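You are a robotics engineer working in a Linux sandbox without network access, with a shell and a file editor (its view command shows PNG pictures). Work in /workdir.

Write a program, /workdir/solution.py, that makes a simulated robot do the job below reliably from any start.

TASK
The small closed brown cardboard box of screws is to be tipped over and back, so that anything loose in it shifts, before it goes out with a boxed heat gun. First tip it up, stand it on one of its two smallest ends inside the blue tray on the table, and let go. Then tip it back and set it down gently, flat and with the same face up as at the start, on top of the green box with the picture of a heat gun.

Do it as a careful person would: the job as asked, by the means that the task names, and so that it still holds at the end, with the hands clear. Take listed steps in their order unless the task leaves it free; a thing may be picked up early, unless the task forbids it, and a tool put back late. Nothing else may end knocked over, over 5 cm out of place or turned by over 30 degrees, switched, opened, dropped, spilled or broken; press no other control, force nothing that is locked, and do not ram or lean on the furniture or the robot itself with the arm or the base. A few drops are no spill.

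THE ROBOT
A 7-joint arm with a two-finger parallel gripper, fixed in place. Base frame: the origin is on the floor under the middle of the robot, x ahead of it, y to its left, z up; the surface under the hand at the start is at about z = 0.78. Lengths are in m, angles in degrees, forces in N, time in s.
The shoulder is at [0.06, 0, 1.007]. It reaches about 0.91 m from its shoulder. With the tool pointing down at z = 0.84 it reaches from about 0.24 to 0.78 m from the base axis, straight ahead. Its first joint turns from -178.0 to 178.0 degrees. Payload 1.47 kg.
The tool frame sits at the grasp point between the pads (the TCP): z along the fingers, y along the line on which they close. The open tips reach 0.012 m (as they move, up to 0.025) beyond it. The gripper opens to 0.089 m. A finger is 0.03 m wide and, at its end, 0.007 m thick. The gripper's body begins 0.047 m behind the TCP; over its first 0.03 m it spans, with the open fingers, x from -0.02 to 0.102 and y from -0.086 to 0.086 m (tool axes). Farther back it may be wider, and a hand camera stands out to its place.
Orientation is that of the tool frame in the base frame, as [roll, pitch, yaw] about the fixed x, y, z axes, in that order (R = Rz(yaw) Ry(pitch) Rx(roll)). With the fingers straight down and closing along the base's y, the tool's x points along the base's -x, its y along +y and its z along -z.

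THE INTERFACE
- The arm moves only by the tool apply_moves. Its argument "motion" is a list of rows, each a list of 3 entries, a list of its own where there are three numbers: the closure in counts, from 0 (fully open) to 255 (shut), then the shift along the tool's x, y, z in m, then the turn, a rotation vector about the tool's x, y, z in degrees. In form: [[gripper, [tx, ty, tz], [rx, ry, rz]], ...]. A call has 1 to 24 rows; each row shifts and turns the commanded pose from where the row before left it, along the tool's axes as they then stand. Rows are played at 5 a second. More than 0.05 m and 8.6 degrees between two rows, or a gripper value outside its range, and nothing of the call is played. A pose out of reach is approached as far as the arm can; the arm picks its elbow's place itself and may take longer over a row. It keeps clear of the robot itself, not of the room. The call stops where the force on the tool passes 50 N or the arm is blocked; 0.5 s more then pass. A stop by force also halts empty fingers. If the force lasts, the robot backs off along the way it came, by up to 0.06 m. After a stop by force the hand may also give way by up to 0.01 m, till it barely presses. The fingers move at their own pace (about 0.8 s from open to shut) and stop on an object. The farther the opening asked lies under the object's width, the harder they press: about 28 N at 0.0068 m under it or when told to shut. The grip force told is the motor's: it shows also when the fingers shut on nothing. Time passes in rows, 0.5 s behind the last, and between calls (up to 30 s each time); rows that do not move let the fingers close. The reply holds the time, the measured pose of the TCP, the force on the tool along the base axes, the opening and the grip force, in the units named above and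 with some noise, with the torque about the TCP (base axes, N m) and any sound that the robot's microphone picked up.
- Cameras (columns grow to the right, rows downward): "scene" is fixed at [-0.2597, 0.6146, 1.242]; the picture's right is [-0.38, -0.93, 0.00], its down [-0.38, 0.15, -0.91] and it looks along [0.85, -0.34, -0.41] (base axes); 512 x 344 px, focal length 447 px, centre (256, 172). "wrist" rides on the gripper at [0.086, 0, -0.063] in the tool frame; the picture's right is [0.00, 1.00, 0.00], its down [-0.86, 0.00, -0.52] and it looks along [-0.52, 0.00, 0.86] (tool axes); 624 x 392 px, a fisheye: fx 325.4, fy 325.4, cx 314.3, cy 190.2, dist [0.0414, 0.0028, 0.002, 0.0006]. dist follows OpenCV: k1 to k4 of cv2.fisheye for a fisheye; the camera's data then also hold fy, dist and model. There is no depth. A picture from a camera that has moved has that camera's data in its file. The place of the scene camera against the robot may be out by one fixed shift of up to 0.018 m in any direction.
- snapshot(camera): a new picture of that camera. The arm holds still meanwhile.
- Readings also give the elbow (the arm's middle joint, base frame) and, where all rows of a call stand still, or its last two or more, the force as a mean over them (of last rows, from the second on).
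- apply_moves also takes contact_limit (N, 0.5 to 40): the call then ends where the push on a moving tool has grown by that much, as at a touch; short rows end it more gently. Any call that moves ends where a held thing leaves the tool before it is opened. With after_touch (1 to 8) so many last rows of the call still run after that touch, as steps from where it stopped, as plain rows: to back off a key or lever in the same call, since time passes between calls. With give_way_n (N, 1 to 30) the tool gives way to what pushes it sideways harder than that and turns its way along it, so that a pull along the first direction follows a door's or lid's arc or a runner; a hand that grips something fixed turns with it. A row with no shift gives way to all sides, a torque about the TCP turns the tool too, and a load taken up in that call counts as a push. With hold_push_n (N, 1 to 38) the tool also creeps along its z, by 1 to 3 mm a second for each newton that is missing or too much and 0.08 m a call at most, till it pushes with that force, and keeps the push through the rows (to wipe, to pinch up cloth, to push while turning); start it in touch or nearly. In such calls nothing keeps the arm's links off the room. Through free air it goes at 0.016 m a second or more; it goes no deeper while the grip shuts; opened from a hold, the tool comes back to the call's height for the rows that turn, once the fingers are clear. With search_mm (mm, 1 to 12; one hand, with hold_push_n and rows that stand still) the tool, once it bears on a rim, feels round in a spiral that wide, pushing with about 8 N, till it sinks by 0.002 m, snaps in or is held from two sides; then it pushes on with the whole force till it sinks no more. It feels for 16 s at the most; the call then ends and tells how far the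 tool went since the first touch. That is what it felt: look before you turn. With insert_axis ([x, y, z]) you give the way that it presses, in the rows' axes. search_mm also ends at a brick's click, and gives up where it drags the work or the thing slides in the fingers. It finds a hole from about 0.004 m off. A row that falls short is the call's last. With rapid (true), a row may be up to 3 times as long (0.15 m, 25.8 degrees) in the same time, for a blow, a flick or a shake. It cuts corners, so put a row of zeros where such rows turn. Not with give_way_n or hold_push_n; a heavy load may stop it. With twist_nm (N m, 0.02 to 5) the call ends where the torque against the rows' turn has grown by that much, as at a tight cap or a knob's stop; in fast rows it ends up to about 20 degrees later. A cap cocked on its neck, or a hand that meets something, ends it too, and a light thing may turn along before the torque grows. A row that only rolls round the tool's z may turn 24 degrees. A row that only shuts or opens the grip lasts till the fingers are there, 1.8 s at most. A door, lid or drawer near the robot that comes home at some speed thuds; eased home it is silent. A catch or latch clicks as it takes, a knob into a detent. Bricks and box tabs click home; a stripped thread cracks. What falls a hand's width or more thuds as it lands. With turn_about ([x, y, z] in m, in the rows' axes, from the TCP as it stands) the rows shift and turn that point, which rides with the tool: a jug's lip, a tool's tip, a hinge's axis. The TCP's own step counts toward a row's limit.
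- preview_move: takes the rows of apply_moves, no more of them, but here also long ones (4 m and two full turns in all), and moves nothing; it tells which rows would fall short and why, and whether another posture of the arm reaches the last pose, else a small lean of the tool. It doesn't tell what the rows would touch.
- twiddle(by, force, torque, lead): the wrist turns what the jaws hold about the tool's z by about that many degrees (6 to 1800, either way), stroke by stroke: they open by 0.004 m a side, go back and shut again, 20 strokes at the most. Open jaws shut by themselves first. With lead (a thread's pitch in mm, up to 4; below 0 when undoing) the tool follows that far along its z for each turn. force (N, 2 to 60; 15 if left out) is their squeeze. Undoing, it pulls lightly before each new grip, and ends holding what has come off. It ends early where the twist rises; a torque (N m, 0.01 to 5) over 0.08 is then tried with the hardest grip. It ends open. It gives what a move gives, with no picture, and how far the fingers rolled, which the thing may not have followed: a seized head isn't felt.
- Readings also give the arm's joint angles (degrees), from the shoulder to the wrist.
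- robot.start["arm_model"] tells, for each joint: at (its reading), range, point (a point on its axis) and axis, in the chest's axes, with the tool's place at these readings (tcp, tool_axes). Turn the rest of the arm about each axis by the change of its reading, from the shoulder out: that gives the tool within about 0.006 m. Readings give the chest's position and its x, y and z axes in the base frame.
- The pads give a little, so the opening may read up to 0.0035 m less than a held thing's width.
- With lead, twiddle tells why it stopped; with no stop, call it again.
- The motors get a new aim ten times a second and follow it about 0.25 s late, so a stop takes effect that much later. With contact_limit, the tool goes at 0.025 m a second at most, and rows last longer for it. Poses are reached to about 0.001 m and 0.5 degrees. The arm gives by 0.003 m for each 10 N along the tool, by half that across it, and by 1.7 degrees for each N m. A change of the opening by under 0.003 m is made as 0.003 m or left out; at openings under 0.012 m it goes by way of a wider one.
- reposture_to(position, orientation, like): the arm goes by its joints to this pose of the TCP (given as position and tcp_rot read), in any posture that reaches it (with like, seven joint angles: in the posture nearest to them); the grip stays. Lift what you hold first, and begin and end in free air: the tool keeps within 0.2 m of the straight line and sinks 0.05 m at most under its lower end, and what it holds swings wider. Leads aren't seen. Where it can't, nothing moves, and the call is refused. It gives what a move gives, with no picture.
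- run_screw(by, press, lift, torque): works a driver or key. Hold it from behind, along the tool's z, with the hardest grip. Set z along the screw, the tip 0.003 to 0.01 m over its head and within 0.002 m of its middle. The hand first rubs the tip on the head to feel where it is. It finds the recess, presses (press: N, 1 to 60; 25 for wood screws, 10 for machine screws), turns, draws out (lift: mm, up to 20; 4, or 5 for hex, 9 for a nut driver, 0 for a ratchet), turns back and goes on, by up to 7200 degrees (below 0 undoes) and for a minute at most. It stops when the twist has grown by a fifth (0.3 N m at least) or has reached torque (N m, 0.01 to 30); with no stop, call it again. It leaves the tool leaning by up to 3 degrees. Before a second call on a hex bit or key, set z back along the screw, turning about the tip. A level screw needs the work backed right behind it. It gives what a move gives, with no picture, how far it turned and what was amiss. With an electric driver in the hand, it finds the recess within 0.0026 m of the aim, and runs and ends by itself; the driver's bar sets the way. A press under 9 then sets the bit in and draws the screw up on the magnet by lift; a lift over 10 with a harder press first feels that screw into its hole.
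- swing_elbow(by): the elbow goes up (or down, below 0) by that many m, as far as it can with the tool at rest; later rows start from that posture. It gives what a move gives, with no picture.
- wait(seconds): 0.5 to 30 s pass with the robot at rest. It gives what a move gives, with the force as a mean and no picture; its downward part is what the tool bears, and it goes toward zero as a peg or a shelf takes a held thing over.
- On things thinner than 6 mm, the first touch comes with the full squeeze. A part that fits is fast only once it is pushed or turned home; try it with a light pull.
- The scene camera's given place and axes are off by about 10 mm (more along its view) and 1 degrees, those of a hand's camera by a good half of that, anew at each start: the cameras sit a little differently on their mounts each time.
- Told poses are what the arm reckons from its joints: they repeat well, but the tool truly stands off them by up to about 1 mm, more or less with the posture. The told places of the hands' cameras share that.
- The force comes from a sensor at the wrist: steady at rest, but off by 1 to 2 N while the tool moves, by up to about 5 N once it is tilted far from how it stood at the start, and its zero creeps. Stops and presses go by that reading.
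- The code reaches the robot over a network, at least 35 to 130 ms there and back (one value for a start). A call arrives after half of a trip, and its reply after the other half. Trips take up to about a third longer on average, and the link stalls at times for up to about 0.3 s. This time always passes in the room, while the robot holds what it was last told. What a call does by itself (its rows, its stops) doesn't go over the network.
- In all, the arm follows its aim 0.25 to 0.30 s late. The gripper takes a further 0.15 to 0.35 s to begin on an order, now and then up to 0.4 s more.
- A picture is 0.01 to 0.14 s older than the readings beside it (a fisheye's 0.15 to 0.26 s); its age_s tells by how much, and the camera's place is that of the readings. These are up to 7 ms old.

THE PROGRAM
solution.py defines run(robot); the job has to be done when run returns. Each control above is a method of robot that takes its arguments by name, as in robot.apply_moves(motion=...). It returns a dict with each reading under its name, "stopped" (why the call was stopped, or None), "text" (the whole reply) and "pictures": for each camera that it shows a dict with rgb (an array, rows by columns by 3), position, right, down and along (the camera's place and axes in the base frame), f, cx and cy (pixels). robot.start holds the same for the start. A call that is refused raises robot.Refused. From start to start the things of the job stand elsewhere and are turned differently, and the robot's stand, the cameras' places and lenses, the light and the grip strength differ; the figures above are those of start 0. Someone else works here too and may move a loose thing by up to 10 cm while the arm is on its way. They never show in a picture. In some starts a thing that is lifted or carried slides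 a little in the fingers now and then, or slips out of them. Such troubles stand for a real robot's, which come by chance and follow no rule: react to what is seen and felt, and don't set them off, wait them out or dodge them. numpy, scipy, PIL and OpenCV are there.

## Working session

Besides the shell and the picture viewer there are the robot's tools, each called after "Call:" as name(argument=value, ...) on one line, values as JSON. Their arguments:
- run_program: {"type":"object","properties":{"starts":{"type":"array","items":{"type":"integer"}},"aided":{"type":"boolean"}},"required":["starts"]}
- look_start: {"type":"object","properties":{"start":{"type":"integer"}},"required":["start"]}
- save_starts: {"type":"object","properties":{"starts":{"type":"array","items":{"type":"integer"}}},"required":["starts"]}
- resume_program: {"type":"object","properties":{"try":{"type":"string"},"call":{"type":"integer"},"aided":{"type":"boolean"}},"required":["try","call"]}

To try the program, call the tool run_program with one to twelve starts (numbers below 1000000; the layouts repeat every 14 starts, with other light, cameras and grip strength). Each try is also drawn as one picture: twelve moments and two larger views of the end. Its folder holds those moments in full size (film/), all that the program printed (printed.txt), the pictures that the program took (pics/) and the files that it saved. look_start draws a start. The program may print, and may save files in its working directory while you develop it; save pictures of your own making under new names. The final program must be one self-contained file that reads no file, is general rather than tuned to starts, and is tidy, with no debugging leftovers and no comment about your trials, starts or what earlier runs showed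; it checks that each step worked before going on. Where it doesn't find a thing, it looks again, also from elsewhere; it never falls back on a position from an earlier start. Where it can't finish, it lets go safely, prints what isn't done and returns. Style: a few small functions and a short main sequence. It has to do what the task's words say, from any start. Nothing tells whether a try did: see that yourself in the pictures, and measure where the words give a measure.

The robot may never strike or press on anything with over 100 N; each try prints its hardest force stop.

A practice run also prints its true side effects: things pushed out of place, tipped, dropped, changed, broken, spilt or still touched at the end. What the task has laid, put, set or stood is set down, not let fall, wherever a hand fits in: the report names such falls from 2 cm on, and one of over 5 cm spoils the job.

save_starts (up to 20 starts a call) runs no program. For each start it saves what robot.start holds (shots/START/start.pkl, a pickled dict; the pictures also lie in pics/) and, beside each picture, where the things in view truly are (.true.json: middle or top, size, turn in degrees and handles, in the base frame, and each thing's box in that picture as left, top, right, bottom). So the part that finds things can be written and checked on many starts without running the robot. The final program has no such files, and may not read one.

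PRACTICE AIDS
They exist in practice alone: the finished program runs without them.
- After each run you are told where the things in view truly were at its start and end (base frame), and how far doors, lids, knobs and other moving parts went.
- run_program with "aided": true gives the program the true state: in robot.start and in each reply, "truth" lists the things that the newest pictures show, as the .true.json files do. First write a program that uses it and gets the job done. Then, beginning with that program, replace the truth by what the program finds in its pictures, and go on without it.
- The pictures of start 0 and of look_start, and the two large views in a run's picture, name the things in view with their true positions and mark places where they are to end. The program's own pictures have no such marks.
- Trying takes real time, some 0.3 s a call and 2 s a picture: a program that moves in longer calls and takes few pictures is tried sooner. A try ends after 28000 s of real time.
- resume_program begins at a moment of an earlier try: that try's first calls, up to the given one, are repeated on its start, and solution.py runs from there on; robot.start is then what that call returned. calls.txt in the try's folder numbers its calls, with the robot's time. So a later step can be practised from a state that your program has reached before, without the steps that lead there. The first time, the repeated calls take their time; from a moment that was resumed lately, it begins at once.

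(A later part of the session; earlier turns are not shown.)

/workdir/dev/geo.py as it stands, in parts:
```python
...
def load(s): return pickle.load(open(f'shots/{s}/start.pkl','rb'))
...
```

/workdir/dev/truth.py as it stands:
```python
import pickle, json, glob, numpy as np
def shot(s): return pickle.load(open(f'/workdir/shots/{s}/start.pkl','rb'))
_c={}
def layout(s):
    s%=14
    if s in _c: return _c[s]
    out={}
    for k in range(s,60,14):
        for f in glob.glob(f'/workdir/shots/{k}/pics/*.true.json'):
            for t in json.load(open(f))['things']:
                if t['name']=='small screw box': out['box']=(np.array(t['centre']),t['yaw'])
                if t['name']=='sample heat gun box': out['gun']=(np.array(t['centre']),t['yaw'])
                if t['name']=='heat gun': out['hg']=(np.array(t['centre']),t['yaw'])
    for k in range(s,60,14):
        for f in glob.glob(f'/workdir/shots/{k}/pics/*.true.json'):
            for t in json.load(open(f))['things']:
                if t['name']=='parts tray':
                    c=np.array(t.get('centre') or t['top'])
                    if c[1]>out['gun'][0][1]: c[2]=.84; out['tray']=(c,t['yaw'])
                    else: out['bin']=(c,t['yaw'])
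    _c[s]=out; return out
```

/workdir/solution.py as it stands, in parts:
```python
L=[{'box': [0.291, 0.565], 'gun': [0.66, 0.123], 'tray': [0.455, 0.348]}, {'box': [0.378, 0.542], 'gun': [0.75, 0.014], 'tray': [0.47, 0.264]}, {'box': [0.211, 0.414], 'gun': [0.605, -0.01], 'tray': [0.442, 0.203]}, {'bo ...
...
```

```bash
cd /workdir; cat > dev/col2.py <<'E'
import sys; sys.path.insert(0,'/workdir/dev')
from truth import *
import cv2, itertools
from scipy.spatial.transform import Rotation as Rot
def proj(p,P):
    c=(P-p['position'])@np.array([p['right'],p['down'],p['along']]).T
    r=np.hypot(c[:,0],c[:,1]); th=np.arctan2(r,c[:,2]); d=th*(1+sum(k*th**(2*i+2) for i,k in enumerate(p['dist'])))
    return np.c_[p['cx']+p['f']*d*c[:,0]/r,p['cy']+p['f']*d*c[:,1]/r]
S=dict(box=(.07,.1,.035),tray=(.3,.2,.12),gun=(.27,.22,.08))
ims=[]
for f in sorted(glob.glob('runs/006*/log.pkl')):
    s=int(f.split('start')[1].split('/')[0]); log=pickle.load(open(f,'rb')); L=layout(s)
    pics=[r['pictures']['wrist'] for r in log if r.get('pictures')]
    out=f'{s} '
    for k,i in (('box',4),('tray',2),('gun',3)):
        p=pics[i]; c,yaw=L[k]; V=np.array(list(itertools.product((-.4,.4),repeat=3)))*S[k]@Rot.from_euler('z',yaw,degrees=True).as_matrix().T+c
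        m=np.zeros(p['rgb'].shape[:2],'u1'); cv2.fillConvexPoly(m,cv2.convexHull(proj(p,V).astype('i4')),1); m[240:]=0
        I=cv2.GaussianBlur(p['rgb'].astype('f4'),(0,0),1)+4; x=I[m>0]; a=np.log(x[:,0]/x[:,1]); b=np.log(x[:,2]/x[:,1])
        if k=='gun': g=(a<-.2); a,b,x=a[g],b[g],x[g]
        out+=f'| {k} a{np.percentile(a,[3,50,97]).round(2)} b{np.percentile(b,[3,50,97]).round(2)} G{np.median(x[:,1]):.0f} '
    x=(pics[4]['rgb'].astype('f4')+4).reshape(-1,3); a=np.log(x[:,0]/x[:,1]); b=np.log(x[:,2]/x[:,1]); g=(abs(a)<.25)&(abs(b)<.25); g&=x[:,1]>np.percentile(x[g,1],50)
    print(out,'| bench %.2f %.2f %d'%(np.median(a[g]),np.median(b[g]),np.median(x[g,1])))
    ims.append(np.hstack([cv2.resize(pics[i]['rgb'][:,:,::-1],(312,196),interpolation=cv2.INTER_AREA) for i in (2,3,4)]))
ims.append(ims[0]*0)
cv2.imwrite('dev/v.png',np.hstack([np.vstack(ims[:6]),np.vstack(ims[6:12])]))
E
python3 dev/col2.py | sed 's/  */ /g'
```

```text
20 | box a[0.25 0.26 0.27] b[-0.41 -0.4 -0.39] G114 | tray a[-0.61 -0.14 -0.09] b[0.61 0.72 1.26] G34 | gun a[-1.01 -0.55 -0.27] b[-0.61 -0.43 -0.26] G89 | bench 0.04 -0.03 130
21 | box a[0.19 0.19 0.2 ] b[-0.45 -0.43 -0.41] G147 | tray a[-0.69 -0.25 -0.2 ] b[0.69 0.78 1.14] G45 | gun a[-1.18 -0.92 -0.29] b[-0.68 -0.61 -0.25] G119 | bench -0.01 -0.06 159
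29 | box a[0.25 0.26 0.26] b[-0.4 -0.38 -0.37] G90 | tray a[-0.64 -0.16 -0.09] b[0.63 0.79 1.29] G32 | gun a[-1.15 -0.91 -0.3 ] b[-0.62 -0.55 -0.25] G74 | bench 0.04 -0.01 108
30 | box a[0.21 0.23 0.24] b[-0.39 -0.37 -0.35] G108 | tray a[-0.67 -0.2 -0.12] b[0.66 0.8 1.21] G35 | gun a[-1.14 -0.97 -0.3 ] b[-0.58 -0.53 -0.2 ] G89 | bench 0.00 0.01 119
31 | box a[0.18 0.23 0.24] b[-0.41 -0.39 -0.27] G110 | tray a[-0.71 -0.2 -0.1 ] b[0.6 0.75 1.18] G37 | gun a[-1.27 -0.93 -0.27] b[-0.66 -0.56 -0.23] G80 | bench 0.01 -0.03 128
32 | box a[0.19 0.28 0.29] b[-0.43 -0.42 -0.22] G112 | tray a[-0.56 -0.14 -0.07] b[0.6 0.73 1.17] G35 | gun a[-1.1 -0.89 -0.3 ] b[-0.66 -0.6 -0.29] G99 | bench 0.06 -0.05 117
36 | box a[0.11 0.12 0.13] b[-0.34 -0.33 -0.3 ] G123 | tray a[-0.77 -0.37 -0.29] b[0.77 0.87 1.33] G32 | gun a[-1.15 -0.97 -0.22] b[-0.52 -0.46 0.05] G99 | bench -0.10 0.04 131
37 | box a[0.21 0.22 0.23] b[-0.38 -0.36 -0.34] G144 | tray a[-0.65 -0.13 -0.07] b[0.55 0.7 1.24] G47 | gun a[-1.02 -0.53 -0.26] b[-0.55 -0.37 -0.2 ] G112 | bench 0.01 0.01 160
38 | box a[0.18 0.21 0.22] b[-0.41 -0.4 -0.3 ] G113 | tray a[-0.65 -0.21 -0.14] b[0.62 0.76 1.12] G39 | gun a[-1.01 -0.67 -0.29] b[-0.6 -0.45 -0.24] G105 | bench 0.00 -0.04 137
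39 | box a[0.25 0.26 0.27] b[-0.43 -0.41 -0.39] G118 | tray a[-0.61 -0.15 -0.09] b[0.63 0.74 1.19] G39 | gun a[-1.19 -0.92 -0.27] b[-0.68 -0.6 -0.28] G91 | bench 0.04 -0.04 122
40 | box a[0.31 0.32 0.33] b[-0.5 -0.48 -0.46] G119 | tray a[-0.55 -0.06 -0. ] b[0.49 0.61 1.09] G45 | gun a[-0.97 -0.38 -0.22] b[-0.71 -0.46 -0.35] G109 | bench 0.10 -0.11 142
```

View /workdir/dev/v.png

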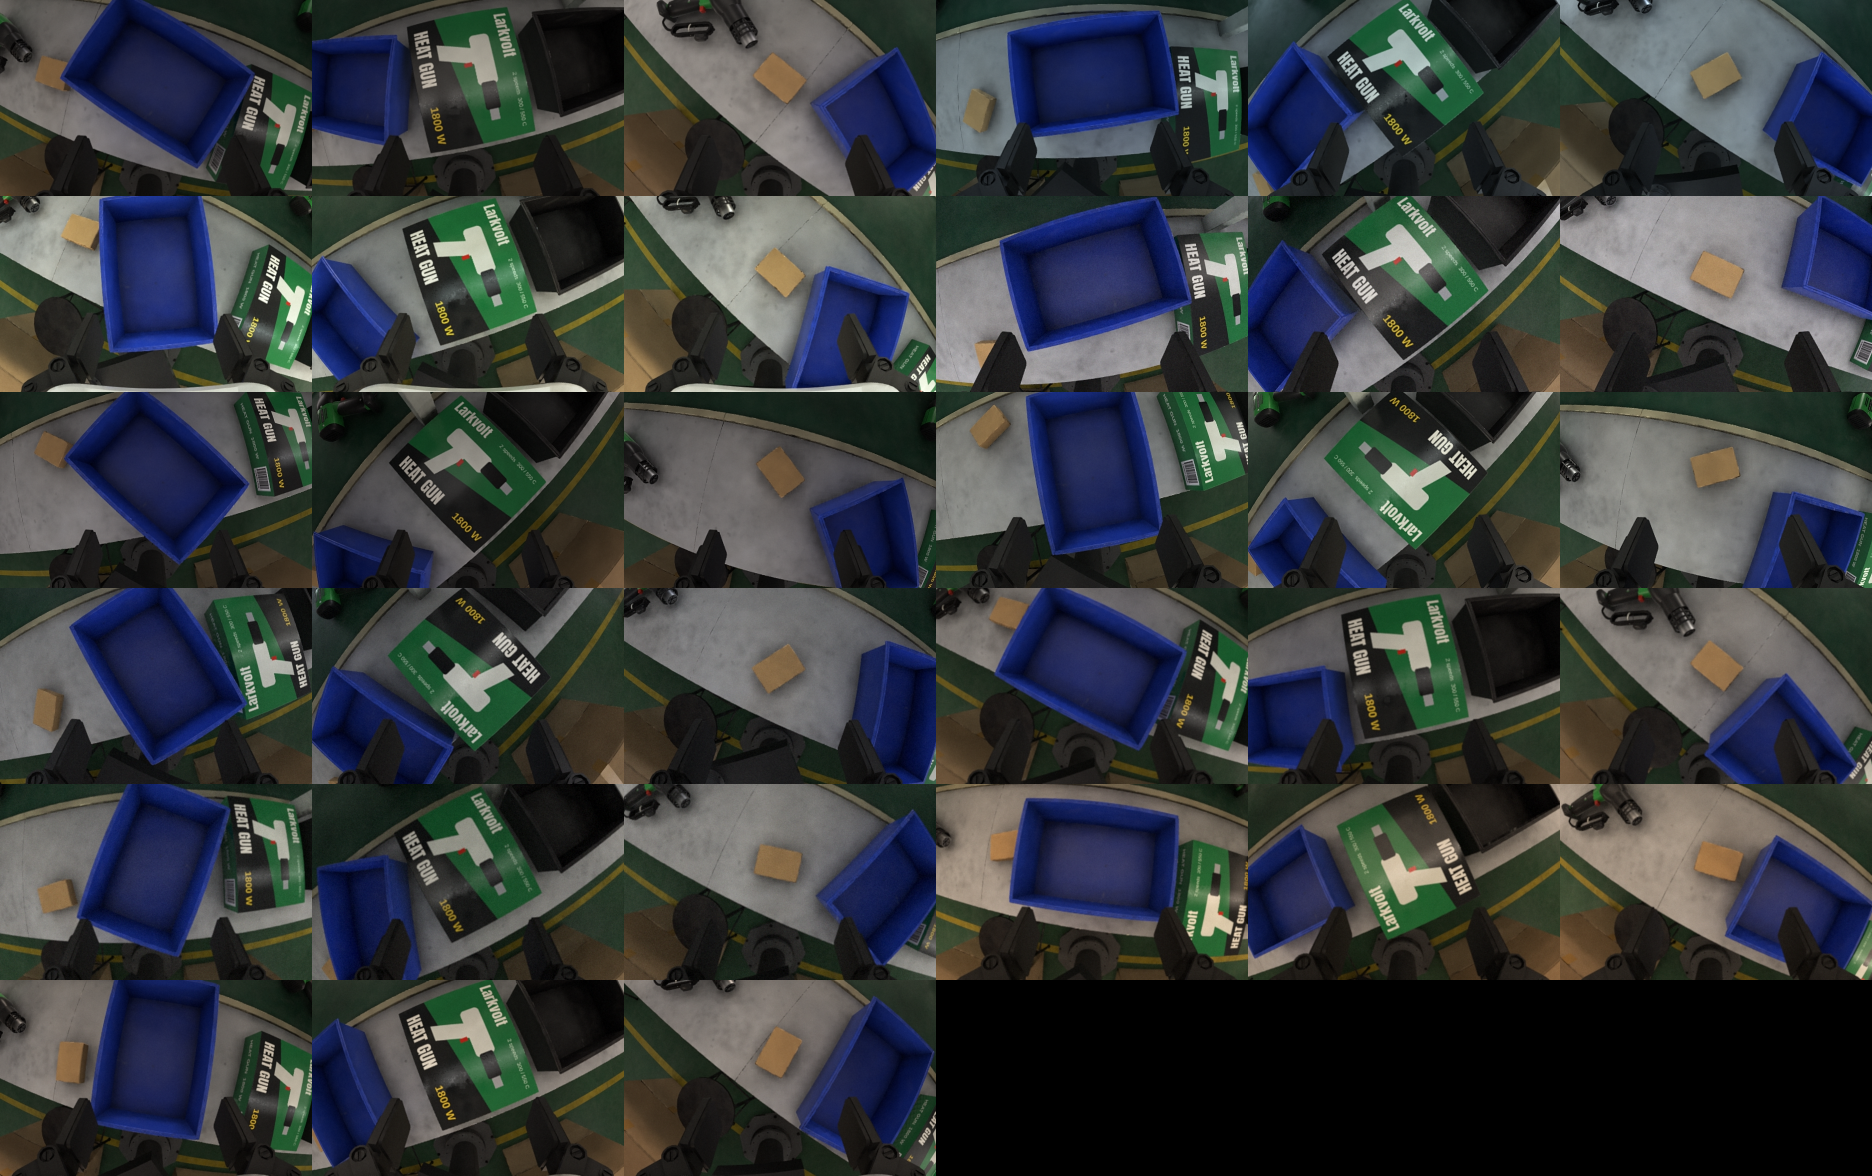

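```bash
cd /workdir; cat > dev/vis.py <<'E'
import itertools
import cv2
import numpy as np
from scipy.optimize import least_squares
from scipy.spatial.transform import Rotation as Rot

TABLE=.78
def pose(p=(0,0,0), rotvec=(0,0,0)):
    T=np.eye(4); T[:3,3]=p; T[:3,:3]=Rot.from_rotvec(rotvec,degrees=True).as_matrix(); return T
def carry(T,P): return np.asarray(P)@T[:3,:3].T+T[:3,3]
inv=np.linalg.inv
class View:
    def __init__(s,pic):
        s.pic=pic; s.told=np.eye(4); s.told[:3]=np.array([pic[k] for k in('right','down','along','position')]).T
        v,u=np.indices(pic['rgb'].shape[:2]); s.rays=s.unproject(u,v)
        s.rgb=cv2.GaussianBlur(pic['rgb'].astype('f4'),(0,0),.8)
    def unproject(s,u,v):
        p=s.pic; x,y=(u+OFF-p['cx'])/p['f'],(v+OFF-p['cy'])/p.get('fy',p['f']); r=np.hypot(x,y)+1e-9; th=np.arctan(r)
        if 'dist' in p:
            for _ in range(6): th=r/np.polyval([*p['dist'][::-1],1],th**2)
        return np.stack([x/r*np.sin(th),y/r*np.sin(th),np.cos(th)],-1)
OFF=0.
def white_of(views):
    x=np.vstack([v.rgb.reshape(-1,3) for v in views])+4
    x=x[np.ptp(np.log(x),axis=1)<.3]; x=x[(x[:,1]>np.percentile(x[:,1],60))&(x.max(1)<250)]
    return np.median(x,0)
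def mask(v,colour,white):
    r,g,b=np.moveaxis((v.rgb+4)/white,-1,0); a=np.log(r/g); c=np.log(b/g)
    if colour=='blue': m=(c>.3)&(c-a>.4)&(b-g>.08)
    if colour=='brown': m=(a>.1)&(c<-.17)&(a>-.3*c)&(a<-1.3*c)&(r>.2)
    if colour=='green': m=(a<-.22)&(c<-.1)&(g>.5)
    return cv2.morphologyEx(m.astype('u1'),cv2.MORPH_OPEN,np.ones((3,3),'u1'))
def outside(shape,T,cam,rays):
    """sine of the angle by which rays pass outside the shape's silhouette"""
    rel=inv(T)@cam; D=rays@rel[:3,:3].T; best=np.inf
    for mid,size in shape:
        eye=rel[:3,3]-mid; half=np.array(size)/2; N=[]
        for (i,j),si,sj in itertools.product(((0,1),(1,2),(2,0)),(-1,1),(-1,1)):
            if (si*eye[i]>half[i])!=(sj*eye[j]>half[j]):
                n=np.zeros(3); n[i]=sj*half[j]-eye[j]; n[j]=eye[i]-si*half[i]
                N.append(n*np.sign(n@eye)/np.linalg.norm(n))
        best=np.minimum(best,(D@np.array(N).T).max(-1))
    return best
def outline(v,m,n=250):
    c=np.vstack([k[:,0] for k in cv2.findContours(m,cv2.RETR_EXTERNAL,cv2.CHAIN_APPROX_NONE)[0]])
    h,w=m.shape; c=c[(c.min(1)>1)&(c[:,0]<w-2)&(c[:,1]<h-2)]; c=c[::len(c)//n+1]
    return v.rays[c[:,1],c[:,0]]
def biggest(m):
    n,lab,st,_=cv2.connectedComponentsWithStats(m); return (lab==1+np.argmax(st[1:,4])).astype('u1')
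E
cat > dev/t1.py <<'E'
import sys; sys.path.insert(0,'/workdir/dev')
from truth import *
import vis
from vis import *
D=[]
for f in sorted(glob.glob('runs/006*/log.pkl')):
    s=int(f.split('start')[1].split('/')[0]); log=pickle.load(open(f,'rb')); L=layout(s)
    D.append((s,L,[r['pictures']['wrist'] for r in log if r.get('pictures')]))
def shapes(x):
    return dict(tray=[((0,0,.06-.004+x[4]),(.3+x[0],.2+x[0],.008)),((0,0,0),(.294+x[1],.194+x[1],.12))],box=[((0,0,0),(.07+x[2],.1+x[3],.035+x[5]))])
obs=[]
ims=[]
for s,L,pics in D:
    V=[View(p) for p in pics]; w=white_of(V); O=[]
    for k,col,ii in (('tray','blue',(0,1,2,3,4,5)),('box','brown',(4,5))):
        T=pose(L[k][0]+[0,0,.0005*(k=='box')],(0,0,L[k][1]))
        for i in ii:
            v=V[i]; m=mask(v,col,w); m&=(outside(shapes(np.zeros(6))[k],T,v.told,v.rays)<.06).astype('u1')
            if m.sum()>500: O.append((k,i,v.told,outline(v,biggest(m)),T))
    obs.append(O)
    if s in(20,40,21,36):
        row=[]
        for v in V[2:5]:
            im=v.pic['rgb'][:,:,::-1].copy()
            for col,c in(('blue',(255,255,0)),('brown',(0,0,255)),('green',(0,255,255))):
                cv2.drawContours(im,cv2.findContours(mask(v,col,w),cv2.RETR_LIST,1)[0],-1,c,1)
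            row.append(im)
        ims.append(np.hstack(row))
cv2.imwrite('dev/v.png',np.vstack(ims[:3]))
def res(x,sh,O,use):
    M=pose(x[:3],x[3:6]); out=[x[:3]/.004,x[3:6]/.4]
    for k,i,told,rays,T in O:
        if i not in use: continue
        y=x[6:9] if k=='tray' else x[9:12]
        out.append(outside(sh[k],pose((y[0],y[1],0))@T@pose(rotvec=(0,0,y[2])),told@M,rays)*325+.5)
    return np.concatenate(out)
def solve(sh,O,use):
    x=np.zeros(12)
    for fs in(4,1): x=least_squares(res,x,args=(sh,O,use),loss='cauchy',f_scale=fs,x_scale=[.001]*3+[.2]*3+[.001,.001,.3]*2,max_nfev=15).x
    return x
np.set_printoptions(suppress=True,precision=1,linewidth=200)
K=np.array([1e3]*3+[1]*3+[1e3,1e3,1]*2)
sx=np.zeros(6)
for it in range(3):
    X=[solve(shapes(sx),O,range(6)) for O in obs]
    sx=least_squares(lambda y:np.concatenate([res(x,shapes(np.r_[y[:4],0,y[4]]),O,range(6)) for x,O in zip(X,obs)]),sx[[0,1,2,3,5]],loss='cauchy',x_scale=.001).x; sx=np.r_[sx[:4],0,sx[4]]; print(sx*1e3)
for (s,_,_),x,O in zip(D,X,obs):
    r=res(x,shapes(sx),O,range(6)); print(s,x*K,'%.2f'%np.median(abs(r)),(solve(shapes(sx),O,(0,2,3,4))*K)[:6])
E
time python3 dev/t1.py
```

```text
[ 1.4  0.7 -0.7 -1.   0.  -2.9]
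[ 2.7  1.6 -0.6 -1.3  0.  -5.9]
[ 3.7  2.9 -0.3 -1.   0.  -8. ]
20 [ 1.2 -3.9 13.6  0.2  0.7  0.1  3.6  4.2 -0.2  5.5  2.7 -0.1] 0.53 [  0.4 -10.1  13.   -1.4   0.4   0. ]
21 [ 1.9  5.5 -4.2 -0.7  0.5 -0.6  3.6 -0.4  0.5  3.5 -3.9  0.2] 0.75 [-0.7  1.  -5.  -1.5  0.7 -0.1]
29 [  2.3 -16.   -2.9  -1.   -0.   -0.7   3.5   1.9   0.3   3.4   3.4   0.9] 0.64 [  2.4 -15.2  -3.1  -0.8  -0.1  -0.7]
30 [ 1.9  0.4  9.7  0.7  0.   0.5 -1.2  0.7 -0.9 -0.1  1.2 -0.6] 0.76 [ 3.  -4.6 10.1 -0.1 -0.1  0.4]
31 [ 7.8  0.3  0.1  0.3 -0.2  2.   3.2 -1.5 -1.5 -0.2 -3.4 -0.7] 0.82 [  8.2 -11.3  -0.4  -0.9  -0.1   2.1]
32 [ 5.6  9.8 -0.3 -0.5  0.2  0.2  0.5 -2.3 -0.2  1.4 -3.7  0.6] 0.81 [ 3.4  5.6  1.3 -1.3  0.5  0.6]
36 [ 0.1  4.3  2.2 -0.3  0.2  0.7 -1.7 -1.3 -0.8 -1.  -1.6 -0.6] 0.84 [ 1.  -3.6  1.1 -1.4  0.1  0.5]
37 [-0.1  0.4 24.2  0.4  0.1  0.1  0.4 -1.3  0.3  1.2  0.6  0.3] 0.52 [ 0.1  0.4 23.5  0.4  0.1  0.1]
38 [ 3.9  1.6 11.3 -1.1 -0.2  1.4  4.4 -1.  -1.   2.2 -3.1 -0.1] 0.71 [ 1.5 -3.  10.5 -1.7  0.   0.7]
39 [ 3.   1.7  9.3  0.3  0.4 -0.   0.3 -0.7  0.7 -1.2 -0.8  0.3] 0.99 [ 1.6  1.1  8.   0.2  0.5 -0.2]
40 [-3.8  6.2  1.   0.6 -0.2  0.1 -2.3 -1.1  0.2 -1.9  0.  -0.4] 0.90 [-1.6 -1.5  0.6 -0.6 -0.5  0. ]
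real	0m27.105s
user	0m45.765s
sys	0m0.467s
```

View /workdir/dev/v.png

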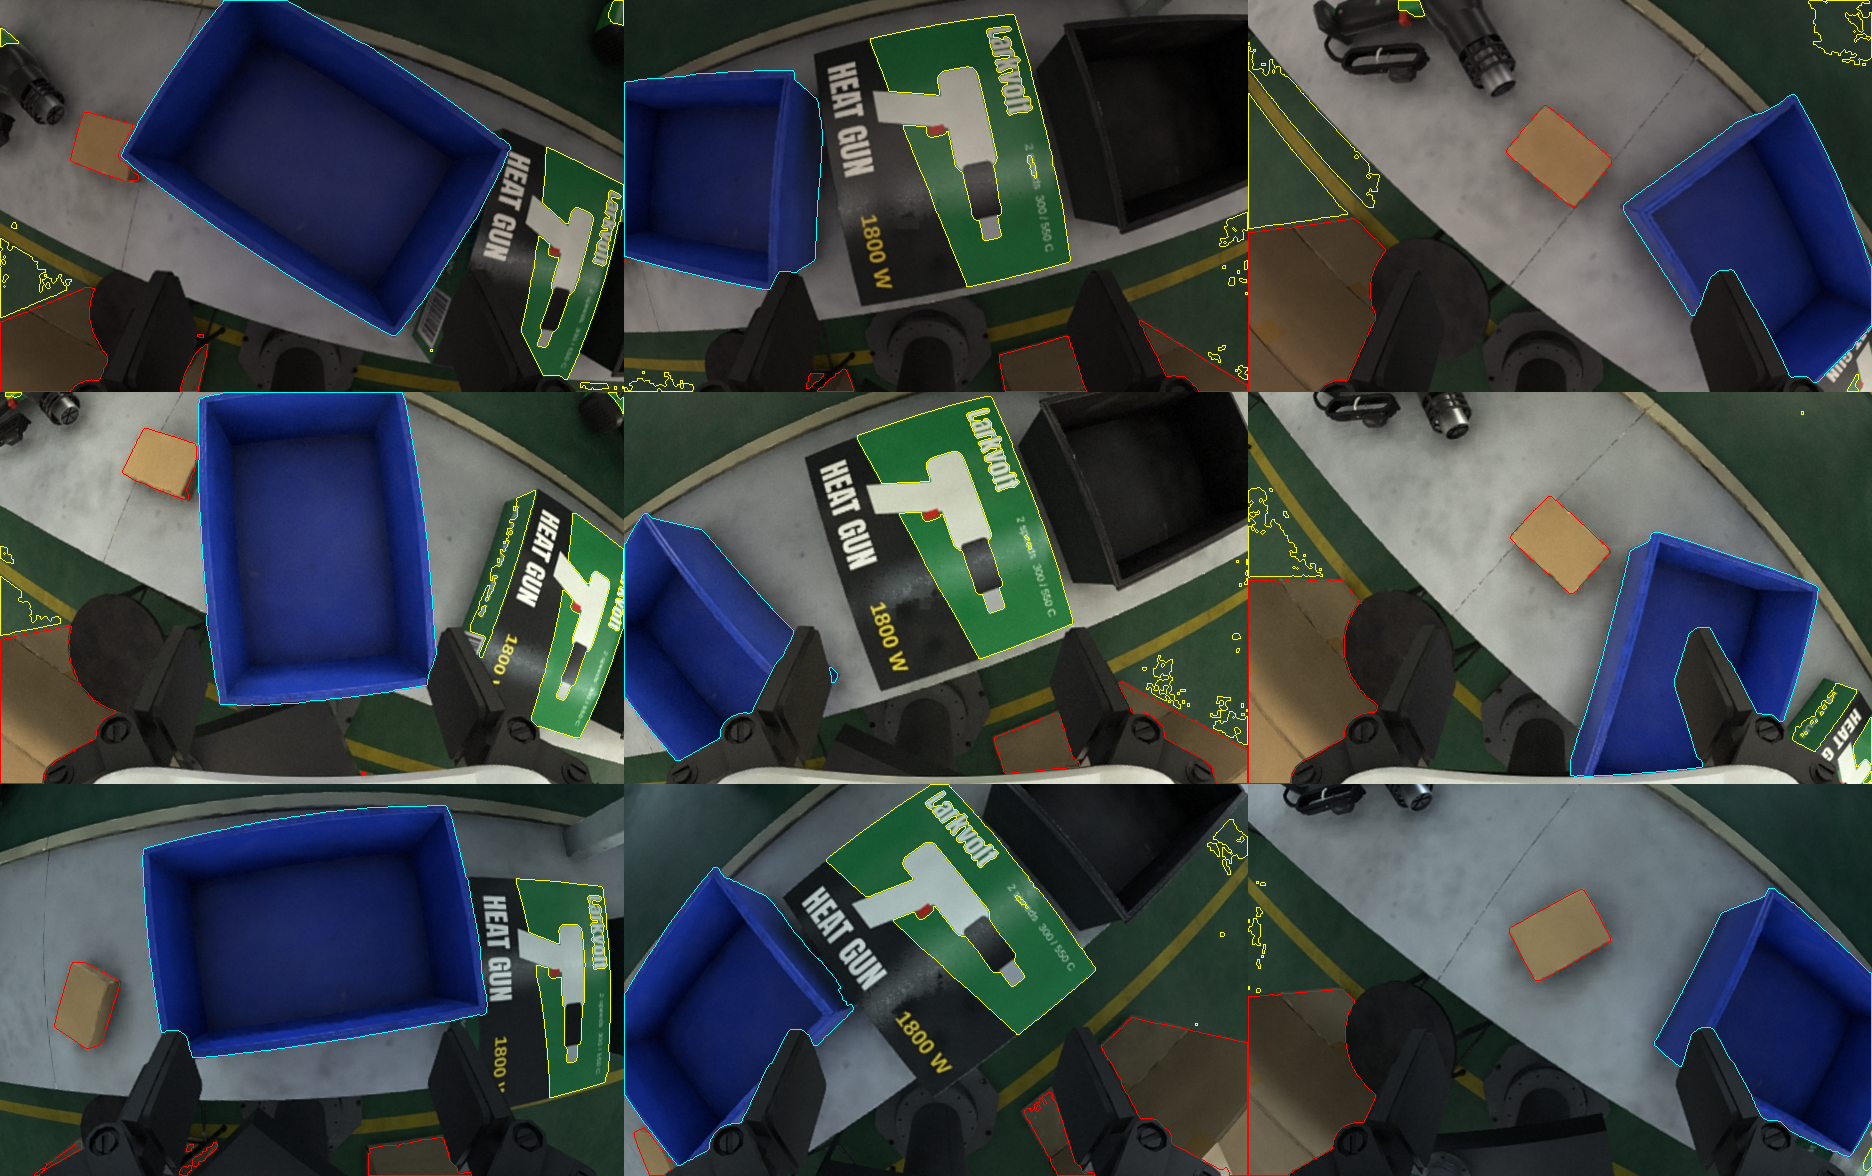

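```bash
cd /workdir; python3 - <<'E'
src=open('dev/t1.py').read().split('sx=np.zeros(6)')[0].replace("cv2.imwrite('dev/v.png',np.vstack(ims[:3]))","")
src=src.replace("def res(x,sh,O,use):","def res(x,sh,O,use,pri=0):").replace("out=[x[:3]/.004,x[3:6]/.4]","out=[x[:3]/.004,x[3:6]/.4,x[6:]/np.array([.0004,.0004,.4]*2)*pri]")
src=src.replace("(.3+x[0],.2+x[0],.008)","(.3+x[0],.2+x[6],.008)").replace("shapes(np.zeros(6))","shapes(np.zeros(8))")
src+='''
from scipy.sparse import lil_matrix
n=len(obs)
def F(z): return np.concatenate([res(z[8+12*i:20+12*i],shapes(z[:8]),O,range(6),3) for i,O in enumerate(obs)])
z=np.zeros(8+12*n); z[0]=z[6]=.008; z[1]=.004
ln=[len(res(np.zeros(12),shapes(z[:8]),O,range(6))) for O in obs]; o=np.r_[0,np.cumsum(ln)]
for fs in (5,3,2,1.5,1,1,1,1,1,1,1,1):
    r=F(z); J=np.zeros((len(r),len(z))); st=np.r_[[1e-5]*8,np.tile([1e-5]*3+[1e-3]*3+[1e-5,1e-5,1e-3]*2,n)]
    for k in range(8): d=np.zeros(len(z)); d[k]=st[k]; J[:,k]=(F(z+d)-r)/st[k]
    for k in range(12):
        d=np.zeros(len(z)); d[8+k::12]=st[8+k]; c=(F(z+d)-r)/st[8+k]
        for i in range(n): J[o[i]:o[i+1],8+12*i+k]=c[o[i]:o[i+1]]
    w=1/(1+(r/fs)**2)
    for i in range(n): w[o[i]:o[i]+12]=10
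    H=J.T@(J*w[:,None]); z-=np.linalg.solve(H+np.diag(np.diag(H))*1e-6+1e-3*np.eye(len(z)),J.T@(w*r))
print(z[:8]*1e3); sx=z[:8]
for i,((s,_,_),O) in enumerate(zip(D,obs)):
    x=z[8+12*i:20+12*i]; r=res(x,shapes(sx),O,range(6)); print(s,(x*K)[:6],'%.2f'%np.median(abs(r)),(solve(shapes(sx),O,range(6))*K),[round(float(np.median(abs(res(x,shapes(sx),O,[j])[12:]))),1) for j in range(6) if any(q[1]==j for q in O)])
'''
open('dev/t2.py','w').write(src)
E
export OMP_NUM_THREADS=1; time python3 dev/t2.py
```

```text
[ 9.9  4.9 -0.2 -0.8 -1.4  0.9 10.1  0. ]
20 [-2.4 -1.1  8.4  0.1  0.3 -0.1] 0.56 [-1.1 -2.6  8.   0.1  0.3 -0.1  1.6  1.8 -0.   0.9  1.5  0. ] [0.9, 1.6, 0.4, 0.7, 0.4, 0.4]
21 [ -1.7   3.7 -10.   -0.5   0.5  -0.2] 0.72 [-3.3  4.3 -9.8 -0.5  0.7 -0.2 -0.  -1.5  0.1 -0.7 -1.1 -0.1] [0.6, 0.8, 0.7, 1.0, 0.5, 0.9]
29 [-0.5 -6.9 -8.1 -0.1  0.3 -0.2] 1.00 [  0.7 -11.8  -8.7  -0.4   0.3  -0.2   3.5   1.9  -0.4   3.2   2.4   0.6] [3.0, 3.5, 0.4, 1.1, 1.1, 0.7]
30 [ 3.2  2.   6.3  0.9 -0.2  0.1] 0.51 [ 3.3  1.7  6.   0.9 -0.1  0.2  1.1 -0.4 -0.3  0.5  0.7 -0.3] [1.2, 0.8, 0.5, 0.9, 0.3, 0.4]
31 [ 6.  -3.7 -5.8  0.1 -0.1  1. ] 0.60 [ 5.  -1.4 -5.4  0.3  0.   1.1 -0.3 -0.7 -0.6 -1.3 -0.8  0.2] [0.6, 0.6, 0.8, 0.8, 0.6, 0.5]
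32 [ 2.4  6.1 -2.4 -0.6  0.3  0.4] 0.62 [ 0.4  6.8 -2.6 -0.6  0.5  0.5 -1.  -0.9 -0.4 -1.8 -0.6  0.4] [0.8, 0.6, 0.9, 0.5, 0.6, 0.6]
36 [ 1.6  3.  -3.7 -0.2  0.1  0.3] 0.54 [ 0.7  3.2 -3.7 -0.2  0.2  0.4 -0.2 -0.9 -0.4 -0.1 -0.3 -0.3] [0.6, 0.7, 0.5, 1.1, 0.4, 0.4]
37 [-0.6  1.9 19.6  0.5  0.   0.1] 0.46 [ 0.6  1.  19.2  0.4  0.   0.2  1.6 -0.5  0.2  1.6  0.2  0.2] [0.7, 0.7, 0.5, 1.3, 0.3, 0.3]
38 [-1.2  3.8  4.6 -0.5  0.1  0.8] 0.87 [-0.1  3.1  5.3 -0.7  0.1  1.1  1.8 -0.9 -0.5  0.4 -1.5  0.2] [1.1, 0.5, 0.7, 1.0, 1.0, 1.1]
39 [ 4.9 -0.5  4.7  0.   0.1  0.1] 0.66 [ 3.5  0.   4.5  0.2  0.2  0.1 -1.   0.6  0.5 -1.2  0.7  0.1] [1.0, 0.6, 0.9, 0.7, 0.6, 0.5]
40 [-2.   4.8 -4.   0.5 -0.4 -0. ] 0.83 [-5.   6.8 -3.6  0.8 -0.2 -0.2 -2.5 -0.   0.3 -2.8  1.  -0.2] [1.0, 1.2, 0.8, 0.5, 0.6, 1.0]
real	0m13.902s
user	0m13.551s
sys	0m0.355s
```

```bash
cd /workdir; cat > dev/core.py <<'E'
"""Stand the screw box on end in the blue tray, then lay it flat on the heat gun box.

The hand takes the box aslant, so that a quarter turn about the jaws' axis tips it up or
back. Things are found by fitting their known shapes to their colours' outlines.
A hand pose is [x, y, z, heading, tilt]: the jaws close level, the hand camera lies towards
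the heading, and a positive tilt swings the fingers that way too.
"""
from collections import namedtuple
from itertools import product

import cv2
import numpy as np
from numpy.linalg import inv, norm
from scipy.optimize import least_squares
from scipy.spatial import cKDTree
from scipy.spatial.transform import Rotation

TABLE, TRAY_FLOOR, CARTON_TOP, TRAY_RIM = 0.78, 0.784, 0.86, 0.90
SHOULDER = np.array([0.06, 0.0])
SIZE = np.array([0.07, 0.10, 0.035])  # the screw box; its z is the face that starts on top
OPEN = 0.089
UP = np.array([0.0, 0.0, 1.0])

# A shape is a list of blocks (middle, size); `proof` is how much of its outline must show.
Kind = namedtuple("Kind", "name colour shape proof")
BOX = Kind("screw box", "brown", [((0, 0, 0), SIZE)], 0.55)
TRAY = Kind("blue tray", "blue", [((0, 0, 0), (0.299, 0.199, 0.12)),
                                  ((0, 0, 0.055), (0.31, 0.21, 0.008))], 0.55)
CARTON = Kind("heat gun box", "green", [((0, 0, 0), (0.27, 0.22, 0.08))], 0.35)
TRAY_SOLID = ([((s * 0.1495, 0, 0), (0.011, 0.21, 0.12)) for s in (-1, 1)]
              + [((0, s * 0.0995, 0), (0.31, 0.011, 0.12)) for s in (-1, 1)]
              + [((0, 0, -0.058), (0.3, 0.2, 0.004))])
FINGERS = [((0, s * 0.075, -0.02), (0.036, 0.07, 0.075)) for s in (-1, 1)]
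PIXEL = 1 / 325  # radians


class Trouble(Exception):
    """A step did not go as planned."""


# ---------------------------------------------------------------- geometry

def pose(shift=(0, 0, 0), turn=(0, 0, 0)):
    T = np.eye(4)
    T[:3, :3], T[:3, 3] = Rotation.from_rotvec(turn, degrees=True).as_matrix(), shift
    return T


def carry(T, points):
    return np.asarray(points) @ np.swapaxes(T[..., :3, :3], -1, -2) + T[..., None, :3, 3]


def slid(T, x, y, yaw):
    """T moved on the level and turned about its own middle."""
    return pose(T[:3, 3] + (x, y, 0), yaw * UP) @ pose(-T[:3, 3]) @ T


def tool(w):
    """The tool frame of one hand pose or of many."""
    w = np.asarray(w, float)
    h, t = np.radians(w[..., 3]), np.radians(w[..., 4])
    T = np.zeros(w.shape[:-1] + (4, 4))
    T[..., :3, 0] = np.stack([np.cos(h) * np.cos(t), np.sin(h) * np.cos(t), np.sin(t)], -1)
    T[..., :3, 1] = np.stack([np.sin(h), -np.cos(h), 0 * h], -1)
    T[..., :3, 2] = np.stack([np.cos(h) * np.sin(t), np.sin(h) * np.sin(t), -np.cos(t)], -1)
    T[..., :3, 3], T[..., 3, 3] = w[..., :3], 1
    return T


def raised(w, by):
    return np.asarray(w, float) + (0, 0, by, 0, 0)


def ahead(heading):
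    return np.array([np.cos(np.radians(heading)), np.sin(np.radians(heading)), 0])


def bearing(v):
    return np.degrees(np.arctan2(v[..., 1], v[..., 0]))


def azimuth(p):
    return bearing(np.asarray(p)[..., :2] - SHOULDER)


def wrap(angle):
    return (angle + 180) % 360 - 180


def between(corners, shift=0.03, turn=7.0):
    """Hand poses in small steps along the corners, the first corner left out."""
    steps = []
    for a, b in zip(corners, corners[1:]):
        n = int(np.ceil(max(norm((b - a)[:3]) / shift, norm((b - a)[3:]) / turn)))
        steps += list(np.linspace(a, b, n + 1)[1:])
    return np.array(steps or corners[-1:])


def within(T, p, half):
    return bool(np.all(abs(carry(inv(T), p)[..., :2]) < half))


# ---------------------------------------------------------------- seeing

class View:
    """One picture with the ray of each pixel."""

    def __init__(self, picture):
        self.rgb = cv2.GaussianBlur(picture["rgb"].astype(np.float32), (0, 0), 0.8) + 4
        self.told = np.eye(4)
        self.told[:3] = np.transpose([picture[k] for k in ("right", "down", "along", "position")])
        self.camera = self.told
        v, u = np.indices(self.rgb.shape[:2])
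        x = (u - picture["cx"]) / picture["f"]
        y = (v - picture["cy"]) / picture.get("fy", picture["f"])
        r = np.hypot(x, y) + 1e-9
        angle = np.arctan(r)
        for _ in range(6 if "dist" in picture else 0):
            angle = r / np.polyval([*picture["dist"][::-1], 1], angle ** 2)
        self.rays = np.dstack([x / r * np.sin(angle), y / r * np.sin(angle), np.cos(angle)])
        self.clear = np.zeros(u.shape, bool)  # pixels that the hand does not hide
        self.clear[3:-3, 3:-3] = True
        self.white = bench_colour(self.rgb)

    def hide(self, shape, T):
        self.clear &= outside(shape, T, self.camera, self.rays) > 5

    def mask(self, colour):
        r, g, b = np.moveaxis(self.rgb / self.white, -1, 0)
        red, blue = np.log(r / g), np.log(b / g)
        tests = {"blue": (blue > 0.3, blue - red > 0.4, b - g > 0.08),
                 "brown": (red > 0.1, blue < -0.17, red > -0.3 * blue, red < -1.3 * blue, r > 0.2),
                 "green": (red < -0.22, blue < -0.1, g > 0.5),
                 "grey": (abs(red) < 0.1, abs(blue) < 0.12, g > 0.5),
                 "black": (r < 0.4, g < 0.4, b < 0.4, blue < 0.2, red > -0.2)}[colour]
        found = np.all(tests, 0).astype(np.uint8)
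        return cv2.morphologyEx(found, cv2.MORPH_OPEN, np.ones((3, 3), np.uint8))

    def on_level(self, rays, z):
        """Where the rays come down to that height."""
        rays = rays @ self.camera[:3, :3].T
        far = (z - self.camera[2, 3]) / np.minimum(rays[..., 2:], -1e-3)
        return self.camera[:3, 3] + far * rays


def bench_colour(rgb):
    pixels = rgb[::3, ::3].reshape(-1, 3)
    grey = pixels[(np.ptp(np.log(pixels), axis=1) < 0.3) & (pixels.max(1) < 250)]
    if len(grey) < 50:
        return np.full(3, 128.0)
    return np.median(grey[grey[:, 1] >= np.percentile(grey[:, 1], 60)], 0)


def outside(shape, T, camera, rays):
    """By how many pixels each ray passes outside the shape's silhouette."""
    local = inv(T) @ camera
    nearest = np.inf
    for middle, size in shape:
        eye, half, planes = local[:3, 3] - middle, np.array(size) / 2, []
        for (i, j), a, b in product(((0, 1), (1, 2), (2, 0)), (-1, 1), (-1, 1)):
            if (a * eye[i] > half[i]) != (b * eye[j] > half[j]):
                n = np.zeros(3)
                n[i], n[j] = b * half[j] - eye[j], eye[i] - a * half[i]
                planes.append(n * np.sign(n @ eye) / norm(n))
        if planes:
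            nearest = np.minimum(nearest, (rays @ (np.array(planes) @ local[:3, :3]).T).max(-1))
    return np.minimum(nearest, np.ones(rays.shape[:-1])) / PIXEL + 0.5


def border(mask):
    return mask > cv2.erode(mask, np.ones((3, 3), np.uint8))


def outline(view, mask):
    rays = view.rays[border(mask) & view.clear]
    return rays[::len(rays) // 300 + 1]


def solve(misfit, leeway, scales=(12, 4, 1.2)):
    """Robust least squares, from coarse to fine, with a weak pull towards zero."""
    x = np.zeros(len(leeway))
    for scale in scales:
        x = least_squares(lambda x: np.r_[misfit(x * leeway), 0.5 * x], x, loss="cauchy",
                          f_scale=scale, max_nfev=15, ftol=1e-4).x
    return x * leeway


def proof(view, kind, mask, T):
    """The share of the shape's visible outline at which the colour ends."""
    miss = outside(kind.shape, T, view.camera, view.rays[::2, ::2])
    clear, coloured = view.clear[::2, ::2], mask[::2, ::2] > 0
    edge, ring = (abs(miss) < 1) & clear, (miss > 4) & (miss < 12) & clear
    if edge.sum() < 30 or not ring.any():
        return 0.0
    far = cv2.distanceTransform((~border(mask)).astype(np.uint8), cv2.DIST_L2, 3)[::2, ::2]
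    return np.mean(np.exp(-(far[edge] / 3.5) ** 2)) - coloured[ring].mean()


def fit(view, kind, mask, guesses):
    """The best level fit from these first guesses, with its proof."""
    rays, fits = outline(view, mask), [(0.0, guesses[0])]
    for T in guesses if len(rays) > 20 else []:
        x = solve(lambda x: outside(kind.shape, slid(T, *x), view.camera, rays), (0.03, 0.03, 20))
        fits.append((proof(view, kind, mask, slid(T, *x)), slid(T, *x)))
    return max(fits, key=lambda f: f[0])


def blobs(view, kind, T, margin):
    """The patches of the kind's colour that lie mostly on the shape at T, give or take."""
    count, labels = cv2.connectedComponents(view.mask(kind.colour))
    roomy = [(middle, np.add(size, 2 * margin)) for middle, size in kind.shape]
    roomy = [(middle, (*size[:2], size[2] - 2 * margin * (kind is not BOX))) for middle, size in roomy]
    near = outside(roomy, T, view.camera, view.rays) < 2
    area, hits = np.bincount(labels.ravel()), np.bincount(labels[near], minlength=count)
    keep = (hits > 0.3 * area) & (area > 60)
    keep[0] = False
    return keep[labels].astype(np.uint8)


def track(view, kind, T):
    """The thing's pose if the view shows it at or close to T."""
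    score, T = fit(view, kind, blobs(view, kind, T, 0.01), [T])
    return T if score > kind.proof else None


def detect(view, kind, rests):
    """The best (proof, pose) anywhere in reach; rests(view, ray) gives the poses to try."""
    count, labels, stats, _ = cv2.connectedComponentsWithStats(view.mask(kind.colour))
    fits = [(0.0, None)]
    broadest = np.prod(sorted(kind.shape[0][1])[1:])
    for k in [k for k in range(1, count) if stats[k, 4] > 80]:
        mask = (labels == k).astype(np.uint8)
        for T in rests(view, view.rays[labels == k].mean(0)):
            area = stats[k, 4] * (PIXEL * norm(T[:3, 3] - view.camera[:3, 3])) ** 2
            if 0.25 < norm(T[:2, 3] - SHOULDER) < 0.9 and 0.08 < area / broadest < 4:
                fits.append(fit(view, kind, mask, [slid(T, 0, 0, a) for a in range(0, 180, 36)]))
    return max(fits, key=lambda f: f[0])


def calibrate(views, tray):
    """How the hand camera truly sits, from several views of the tray."""
    seen = [(view.told, outline(view, blobs(view, TRAY, tray, 0.03))) for view in views]
    x = solve(lambda x: np.concatenate([
        outside(TRAY.shape, slid(tray, *x[6:]), told @ pose(x[:3], x[3:6]), rays)
        for told, rays in seen]), [0.004] * 3 + [0.25] * 3 + [0.03, 0.03, 20], (25, 12, 4, 1.5))
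    return pose(x[:3], x[3:6]), slid(tray, *x[6:])
E
cat > dev/t3.py <<'E'
import sys,time; sys.path.insert(0,'/workdir/dev')
from truth import *
from core import *
np.set_printoptions(suppress=True,precision=1,linewidth=200)
Z=dict(box=.7975,tray=.84,gun=.82); KK=dict(box=BOX,tray=TRAY,gun=CARTON)
def err(T,L,k):
    if T is None: return None
    return np.r_[(T[:2,3]-L[k][0][:2])*1e3,(bearing(T[:3,0])-L[k][1]+90)%180-90]
rest=lambda k:(lambda v,ray:[pose(v.on_level(ray,Z[k]))])
if sys.argv[1]=='scene':
  for s in range(60):
    v=View(shot(s)['pictures']['scene']); L=layout(s); o=f'{s} '; t=time.time()
    for k in KK:
        sc,T=detect(v,KK[k],rest(k)); e=err(T,L,k); o+=f'{k} {sc:.2f} {-1 if e is None else norm(e[:2]):.0f} | '
    print(o,end='\n' if s%2 else '   ')
else:
  for f in sorted(glob.glob('runs/006*/log.pkl')):
    s=int(f.split('start')[1].split('/')[0]); log=pickle.load(open(f,'rb')); L=layout(s); V=[]; t=time.time()
    for r in log:
        if 'position' in r: Tt=pose(r['position']); Tt[:3,:3]=Rotation.from_euler('xyz',r['tcp_rot'],degrees=True).as_matrix()
        if r.get('pictures'): v=View(r['pictures']['wrist']); v.hide(FINGERS,Tt); V.append(v)
    w=bench_colour(np.vstack([v.rgb for v in V[1:3]]))
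    for v in V: v.white=w
    sc0,T=detect(V[2],TRAY,rest('tray')); M,T=calibrate(V[1:3],T)
    for v in V: v.camera=v.told@M
    o=f'{s} {M[:3,3]*1e3} tray {sc0:.2f} {[round(proof(v,TRAY,v.mask("blue"),T),2).item() for v in V[1:3]]} {err(T,L,"tray")}'
    for k,i in (('gun',3),('box',4),('box',5)):
        sc,T=detect(V[i],KK[k],rest(k)); o+=f' {k} {sc:.2f} {err(T,L,k)}'
    print(o,'%.0fs'%(time.time()-t))
E
export OMP_NUM_THREADS=1; (python3 dev/t3.py wrist > dev/o1.txt 2>&1 &  time python3 dev/t3.py scene; wait); cat dev/o1.txt
```

```text
0 box 0.94 24 | tray 0.86 21 | gun 0.22 187 |    1 box 0.93 32 | tray 0.81 29 | gun 0.21 81 | 
2 box 0.00 -1 | tray 0.63 23 | gun 0.35 595 |    3 box 0.73 22 | tray 0.73 8 | gun 0.20 68 | 
4 box 0.93 14 | tray 0.76 20 | gun 0.27 515 |    5 box 0.94 16 | tray 0.95 19 | gun 0.25 201 | 
6 box 0.95 12 | tray 0.84 9 | gun 0.28 377 |    7 box 0.92 20 | tray 0.76 14 | gun 0.29 542 | 
8 box 0.81 28 | tray 0.68 3 | gun 0.23 67 |    9 box 0.93 12 | tray 0.65 23 | gun 0.26 108 | 
10 box 0.94 8 | tray 0.91 11 | gun 0.19 214 |    11 box 0.82 18 | tray 0.91 20 | gun 0.18 233 | 
12 box 0.89 15 | tray 0.88 13 | gun 0.17 207 |    13 box 0.95 16 | tray 0.50 21 | gun 0.26 404 | 
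14 box 0.88 21 | tray 0.93 25 | gun 0.25 270 |    15 box 0.83 47 | tray 0.59 60 | gun 0.19 160 | 
16 box 0.83 4 | tray 0.89 10 | gun 0.11 281 |    17 box 0.75 20 | tray 0.84 29 | gun 0.29 90 | 
18 box 0.89 12 | tray 0.91 12 | gun 0.20 80 |    19 box 0.94 29 | tray 0.86 32 | gun 0.26 34 | 
20 box 0.82 32 | tray 0.86 38 | gun 0.20 480 |    21 box 0.80 22 | tray 0.71 23 | gun 0.19 160 | 
22 box 0.95 51 | tray 0.65 64 | gun 0.41 81 |    23 box 0.94 23 | tray 0.68 36 | gun 0.29 16 | 
24 box 0.94 21 | tray 0.89 17 | gun 0.17 165 |    25 box 0.92 15 | tray 0.92 14 | gun 0.23 55 | 
26 box 0.91 17 | tray 0.90 19 | gun 0.25 269 |    27 box 0.95 17 | tray 0.82 22 | gun 0.26 410 | 
28 box 0.86 18 | tray 0.85 17 | gun 0.00 -1 |    29 box 0.72 8 | tray 0.88 11 | gun 0.00 -1 | 
30 box 0.44 66 | tray 0.71 12 | gun 0.30 35 |    31 box 0.84 787 | tray 0.73 22 | gun 0.19 334 | 
32 box 0.90 9 | tray 0.93 11 | gun 0.28 73 |    33 box 0.96 35 | tray 0.88 29 | gun 0.33 583 | 
34 box 0.89 52 | tray 0.32 63 | gun 0.33 49 |    35 box 0.95 60 | tray 0.55 73 | gun 0.29 54 | 
36 box 0.94 24 | tray 0.91 22 | gun 0.29 100 |    37 box 0.92 18 | tray 0.92 17 | gun 0.24 418 | 
38 box 0.94 29 | tray 0.74 36 | gun 0.22 106 |    39 box 0.95 16 | tray 0.72 12 | gun 0.22 53 | 
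40 box 0.95 31 | tray 0.66 27 | gun 0.23 236 |    41 box 0.75 15 | tray 0.74 24 | gun 0.14 89 | 
42 box 0.92 10 | tray 0.83 12 | gun 0.12 291 |    43 box 0.75 36 | tray 0.75 42 | gun 0.00 -1 | 
44 box 0.83 730 | tray 0.68 23 | gun 0.17 71 |    45 box 0.83 16 | tray 0.92 15 | gun 0.24 85 | 
46 box 0.93 22 | tray 0.83 22 | gun 0.50 17 |    47 box 0.72 49 | tray 0.86 28 | gun 0.34 45 | 
48 box 0.90 46 | tray 0.53 79 | gun 0.29 103 |    49 box 0.66 30 | tray 0.56 21 | gun 0.26 225 | 
50 box 0.88 9 | tray 0.92 12 | gun 0.24 72 |    51 box 0.90 17 | tray 0.71 12 | gun 0.25 107 | 
52 box 0.93 60 | tray 0.62 68 | gun 0.26 85 |    53 box 0.85 11 | tray 0.94 2 | gun 0.39 13 | 
54 box 0.90 13 | tray 0.64 24 | gun 0.17 267 |    55 box 0.95 21 | tray 0.66 21 | gun 0.25 49 | 
56 box 0.85 14 | tray 0.89 13 | gun 0.22 194 |    57 box 0.93 19 | tray 0.75 16 | gun 0.19 196 | 
58 box 0.67 21 | tray 0.71 10 | gun 0.54 18 |    59 box 0.80 131 | tray 0.53 116 | gun 0.38 52 | 
20 [ 0.9 -1.5  6.2] tray 0.52 [0.95, 0.95] [ 2.4  1.2 -0.2] gun 0.07 [ -5.9  38.2 -84.4] box 0.97 [ 0.9  1.6 -0.1] box 0.97 [ 2.1  1.  -0.1] 1s
21 [-5.5  8.5 -9.8] tray 0.65 [0.96, 0.96] [-0.8 -1.5 -0. ] gun 0.64 [ -87.9 -422.   -87.4] box 0.98 [-0.6  0.3 -0.2] box 0.96 [-1.3 -1.5 -0.4] 1s
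29 [-0.1 -7.9 -9.8] tray 0.52 [0.97, 0.97] [ 3.2  2.2 -0.7] gun 0.30 [ 4.9 37.8 89.9] box 0.97 [4.1 4.4 0.1] box 0.95 [1.8 1.6 0.2] 1s
30 [2.6 6.2 6.4] tray 0.68 [0.96, 0.96] [ 1.4 -0.2 -0.2] gun 0.31 [ 36.3  -1.5 -90. ] box 0.97 [ 0.9  1.3 -0.1] box 0.96 [ 0.1 -0.4  0. ] 1s
31 [ 6.2 -2.8 -6.1] tray 0.69 [0.95, 0.96] [-1.2 -1.1  0.4] gun 0.52 [-1.3  0.3  1.4] box 0.96 [-1.8 -0.5  1.2] box 0.96 [-0.8 -0.5  1.2] 1s
32 [-0.4  5.8 -3.4] tray 0.86 [0.95, 0.96] [-1.2 -0.8  0. ] gun 0.87 [  69.9 -468.   -89.7] box 0.97 [-1.8 -0.3  1. ] box 0.97 [-1.8  0.2  0.9] 1s
36 [ 0.9  5.2 -3.9] tray 0.84 [0.95, 0.95] [ 0.2 -1.   0.1] gun 0.48 [ 174.  -519.7  -87.8] box 0.98 [0.1 0.4 0.1] box 0.96 [ 0.1 -0.6  0.2] 1s
37 [ 1.1  2.5 18.6] tray 0.02 [0.95, 0.96] [ 1.3 -0.9  0.5] gun 0.51 [0.7 1.  0. ] box 0.97 [1.2 0.3 0.2] box 0.96 [ 1.4 -0.3  0.4] 1s
38 [-0.3  6.   4.7] tray 0.77 [0.97, 0.97] [ 1.4 -0.7  0.7] gun 0.59 [-129.6 -526.    58.3] box 0.97 [ 1.5 -0.3  1.4] box 0.96 [-0.  -1.8  1.4] 1s
39 [ 0.6 -0.9  3.3] tray 0.87 [0.97, 0.97] [-1.5 -0.4  0.7] gun 0.19 [ 70.5 -89.9 -80.3] box 0.97 [-1.7  1.   0.2] box 0.96 [-2.5  0.9  0.2] 1s
40 [-4.1  5.4 -4.3] tray 0.63 [0.96, 0.96] [-3.   0.3  0.1] gun 0.43 [ 117.9 -524.5  -12.2] box 0.96 [-3.1  0.8 -0.4] box 0.96 [-2.7  1.8 -0.4] 1s
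real	0m33.027s
user	0m45.515s
sys	0m0.424s
```

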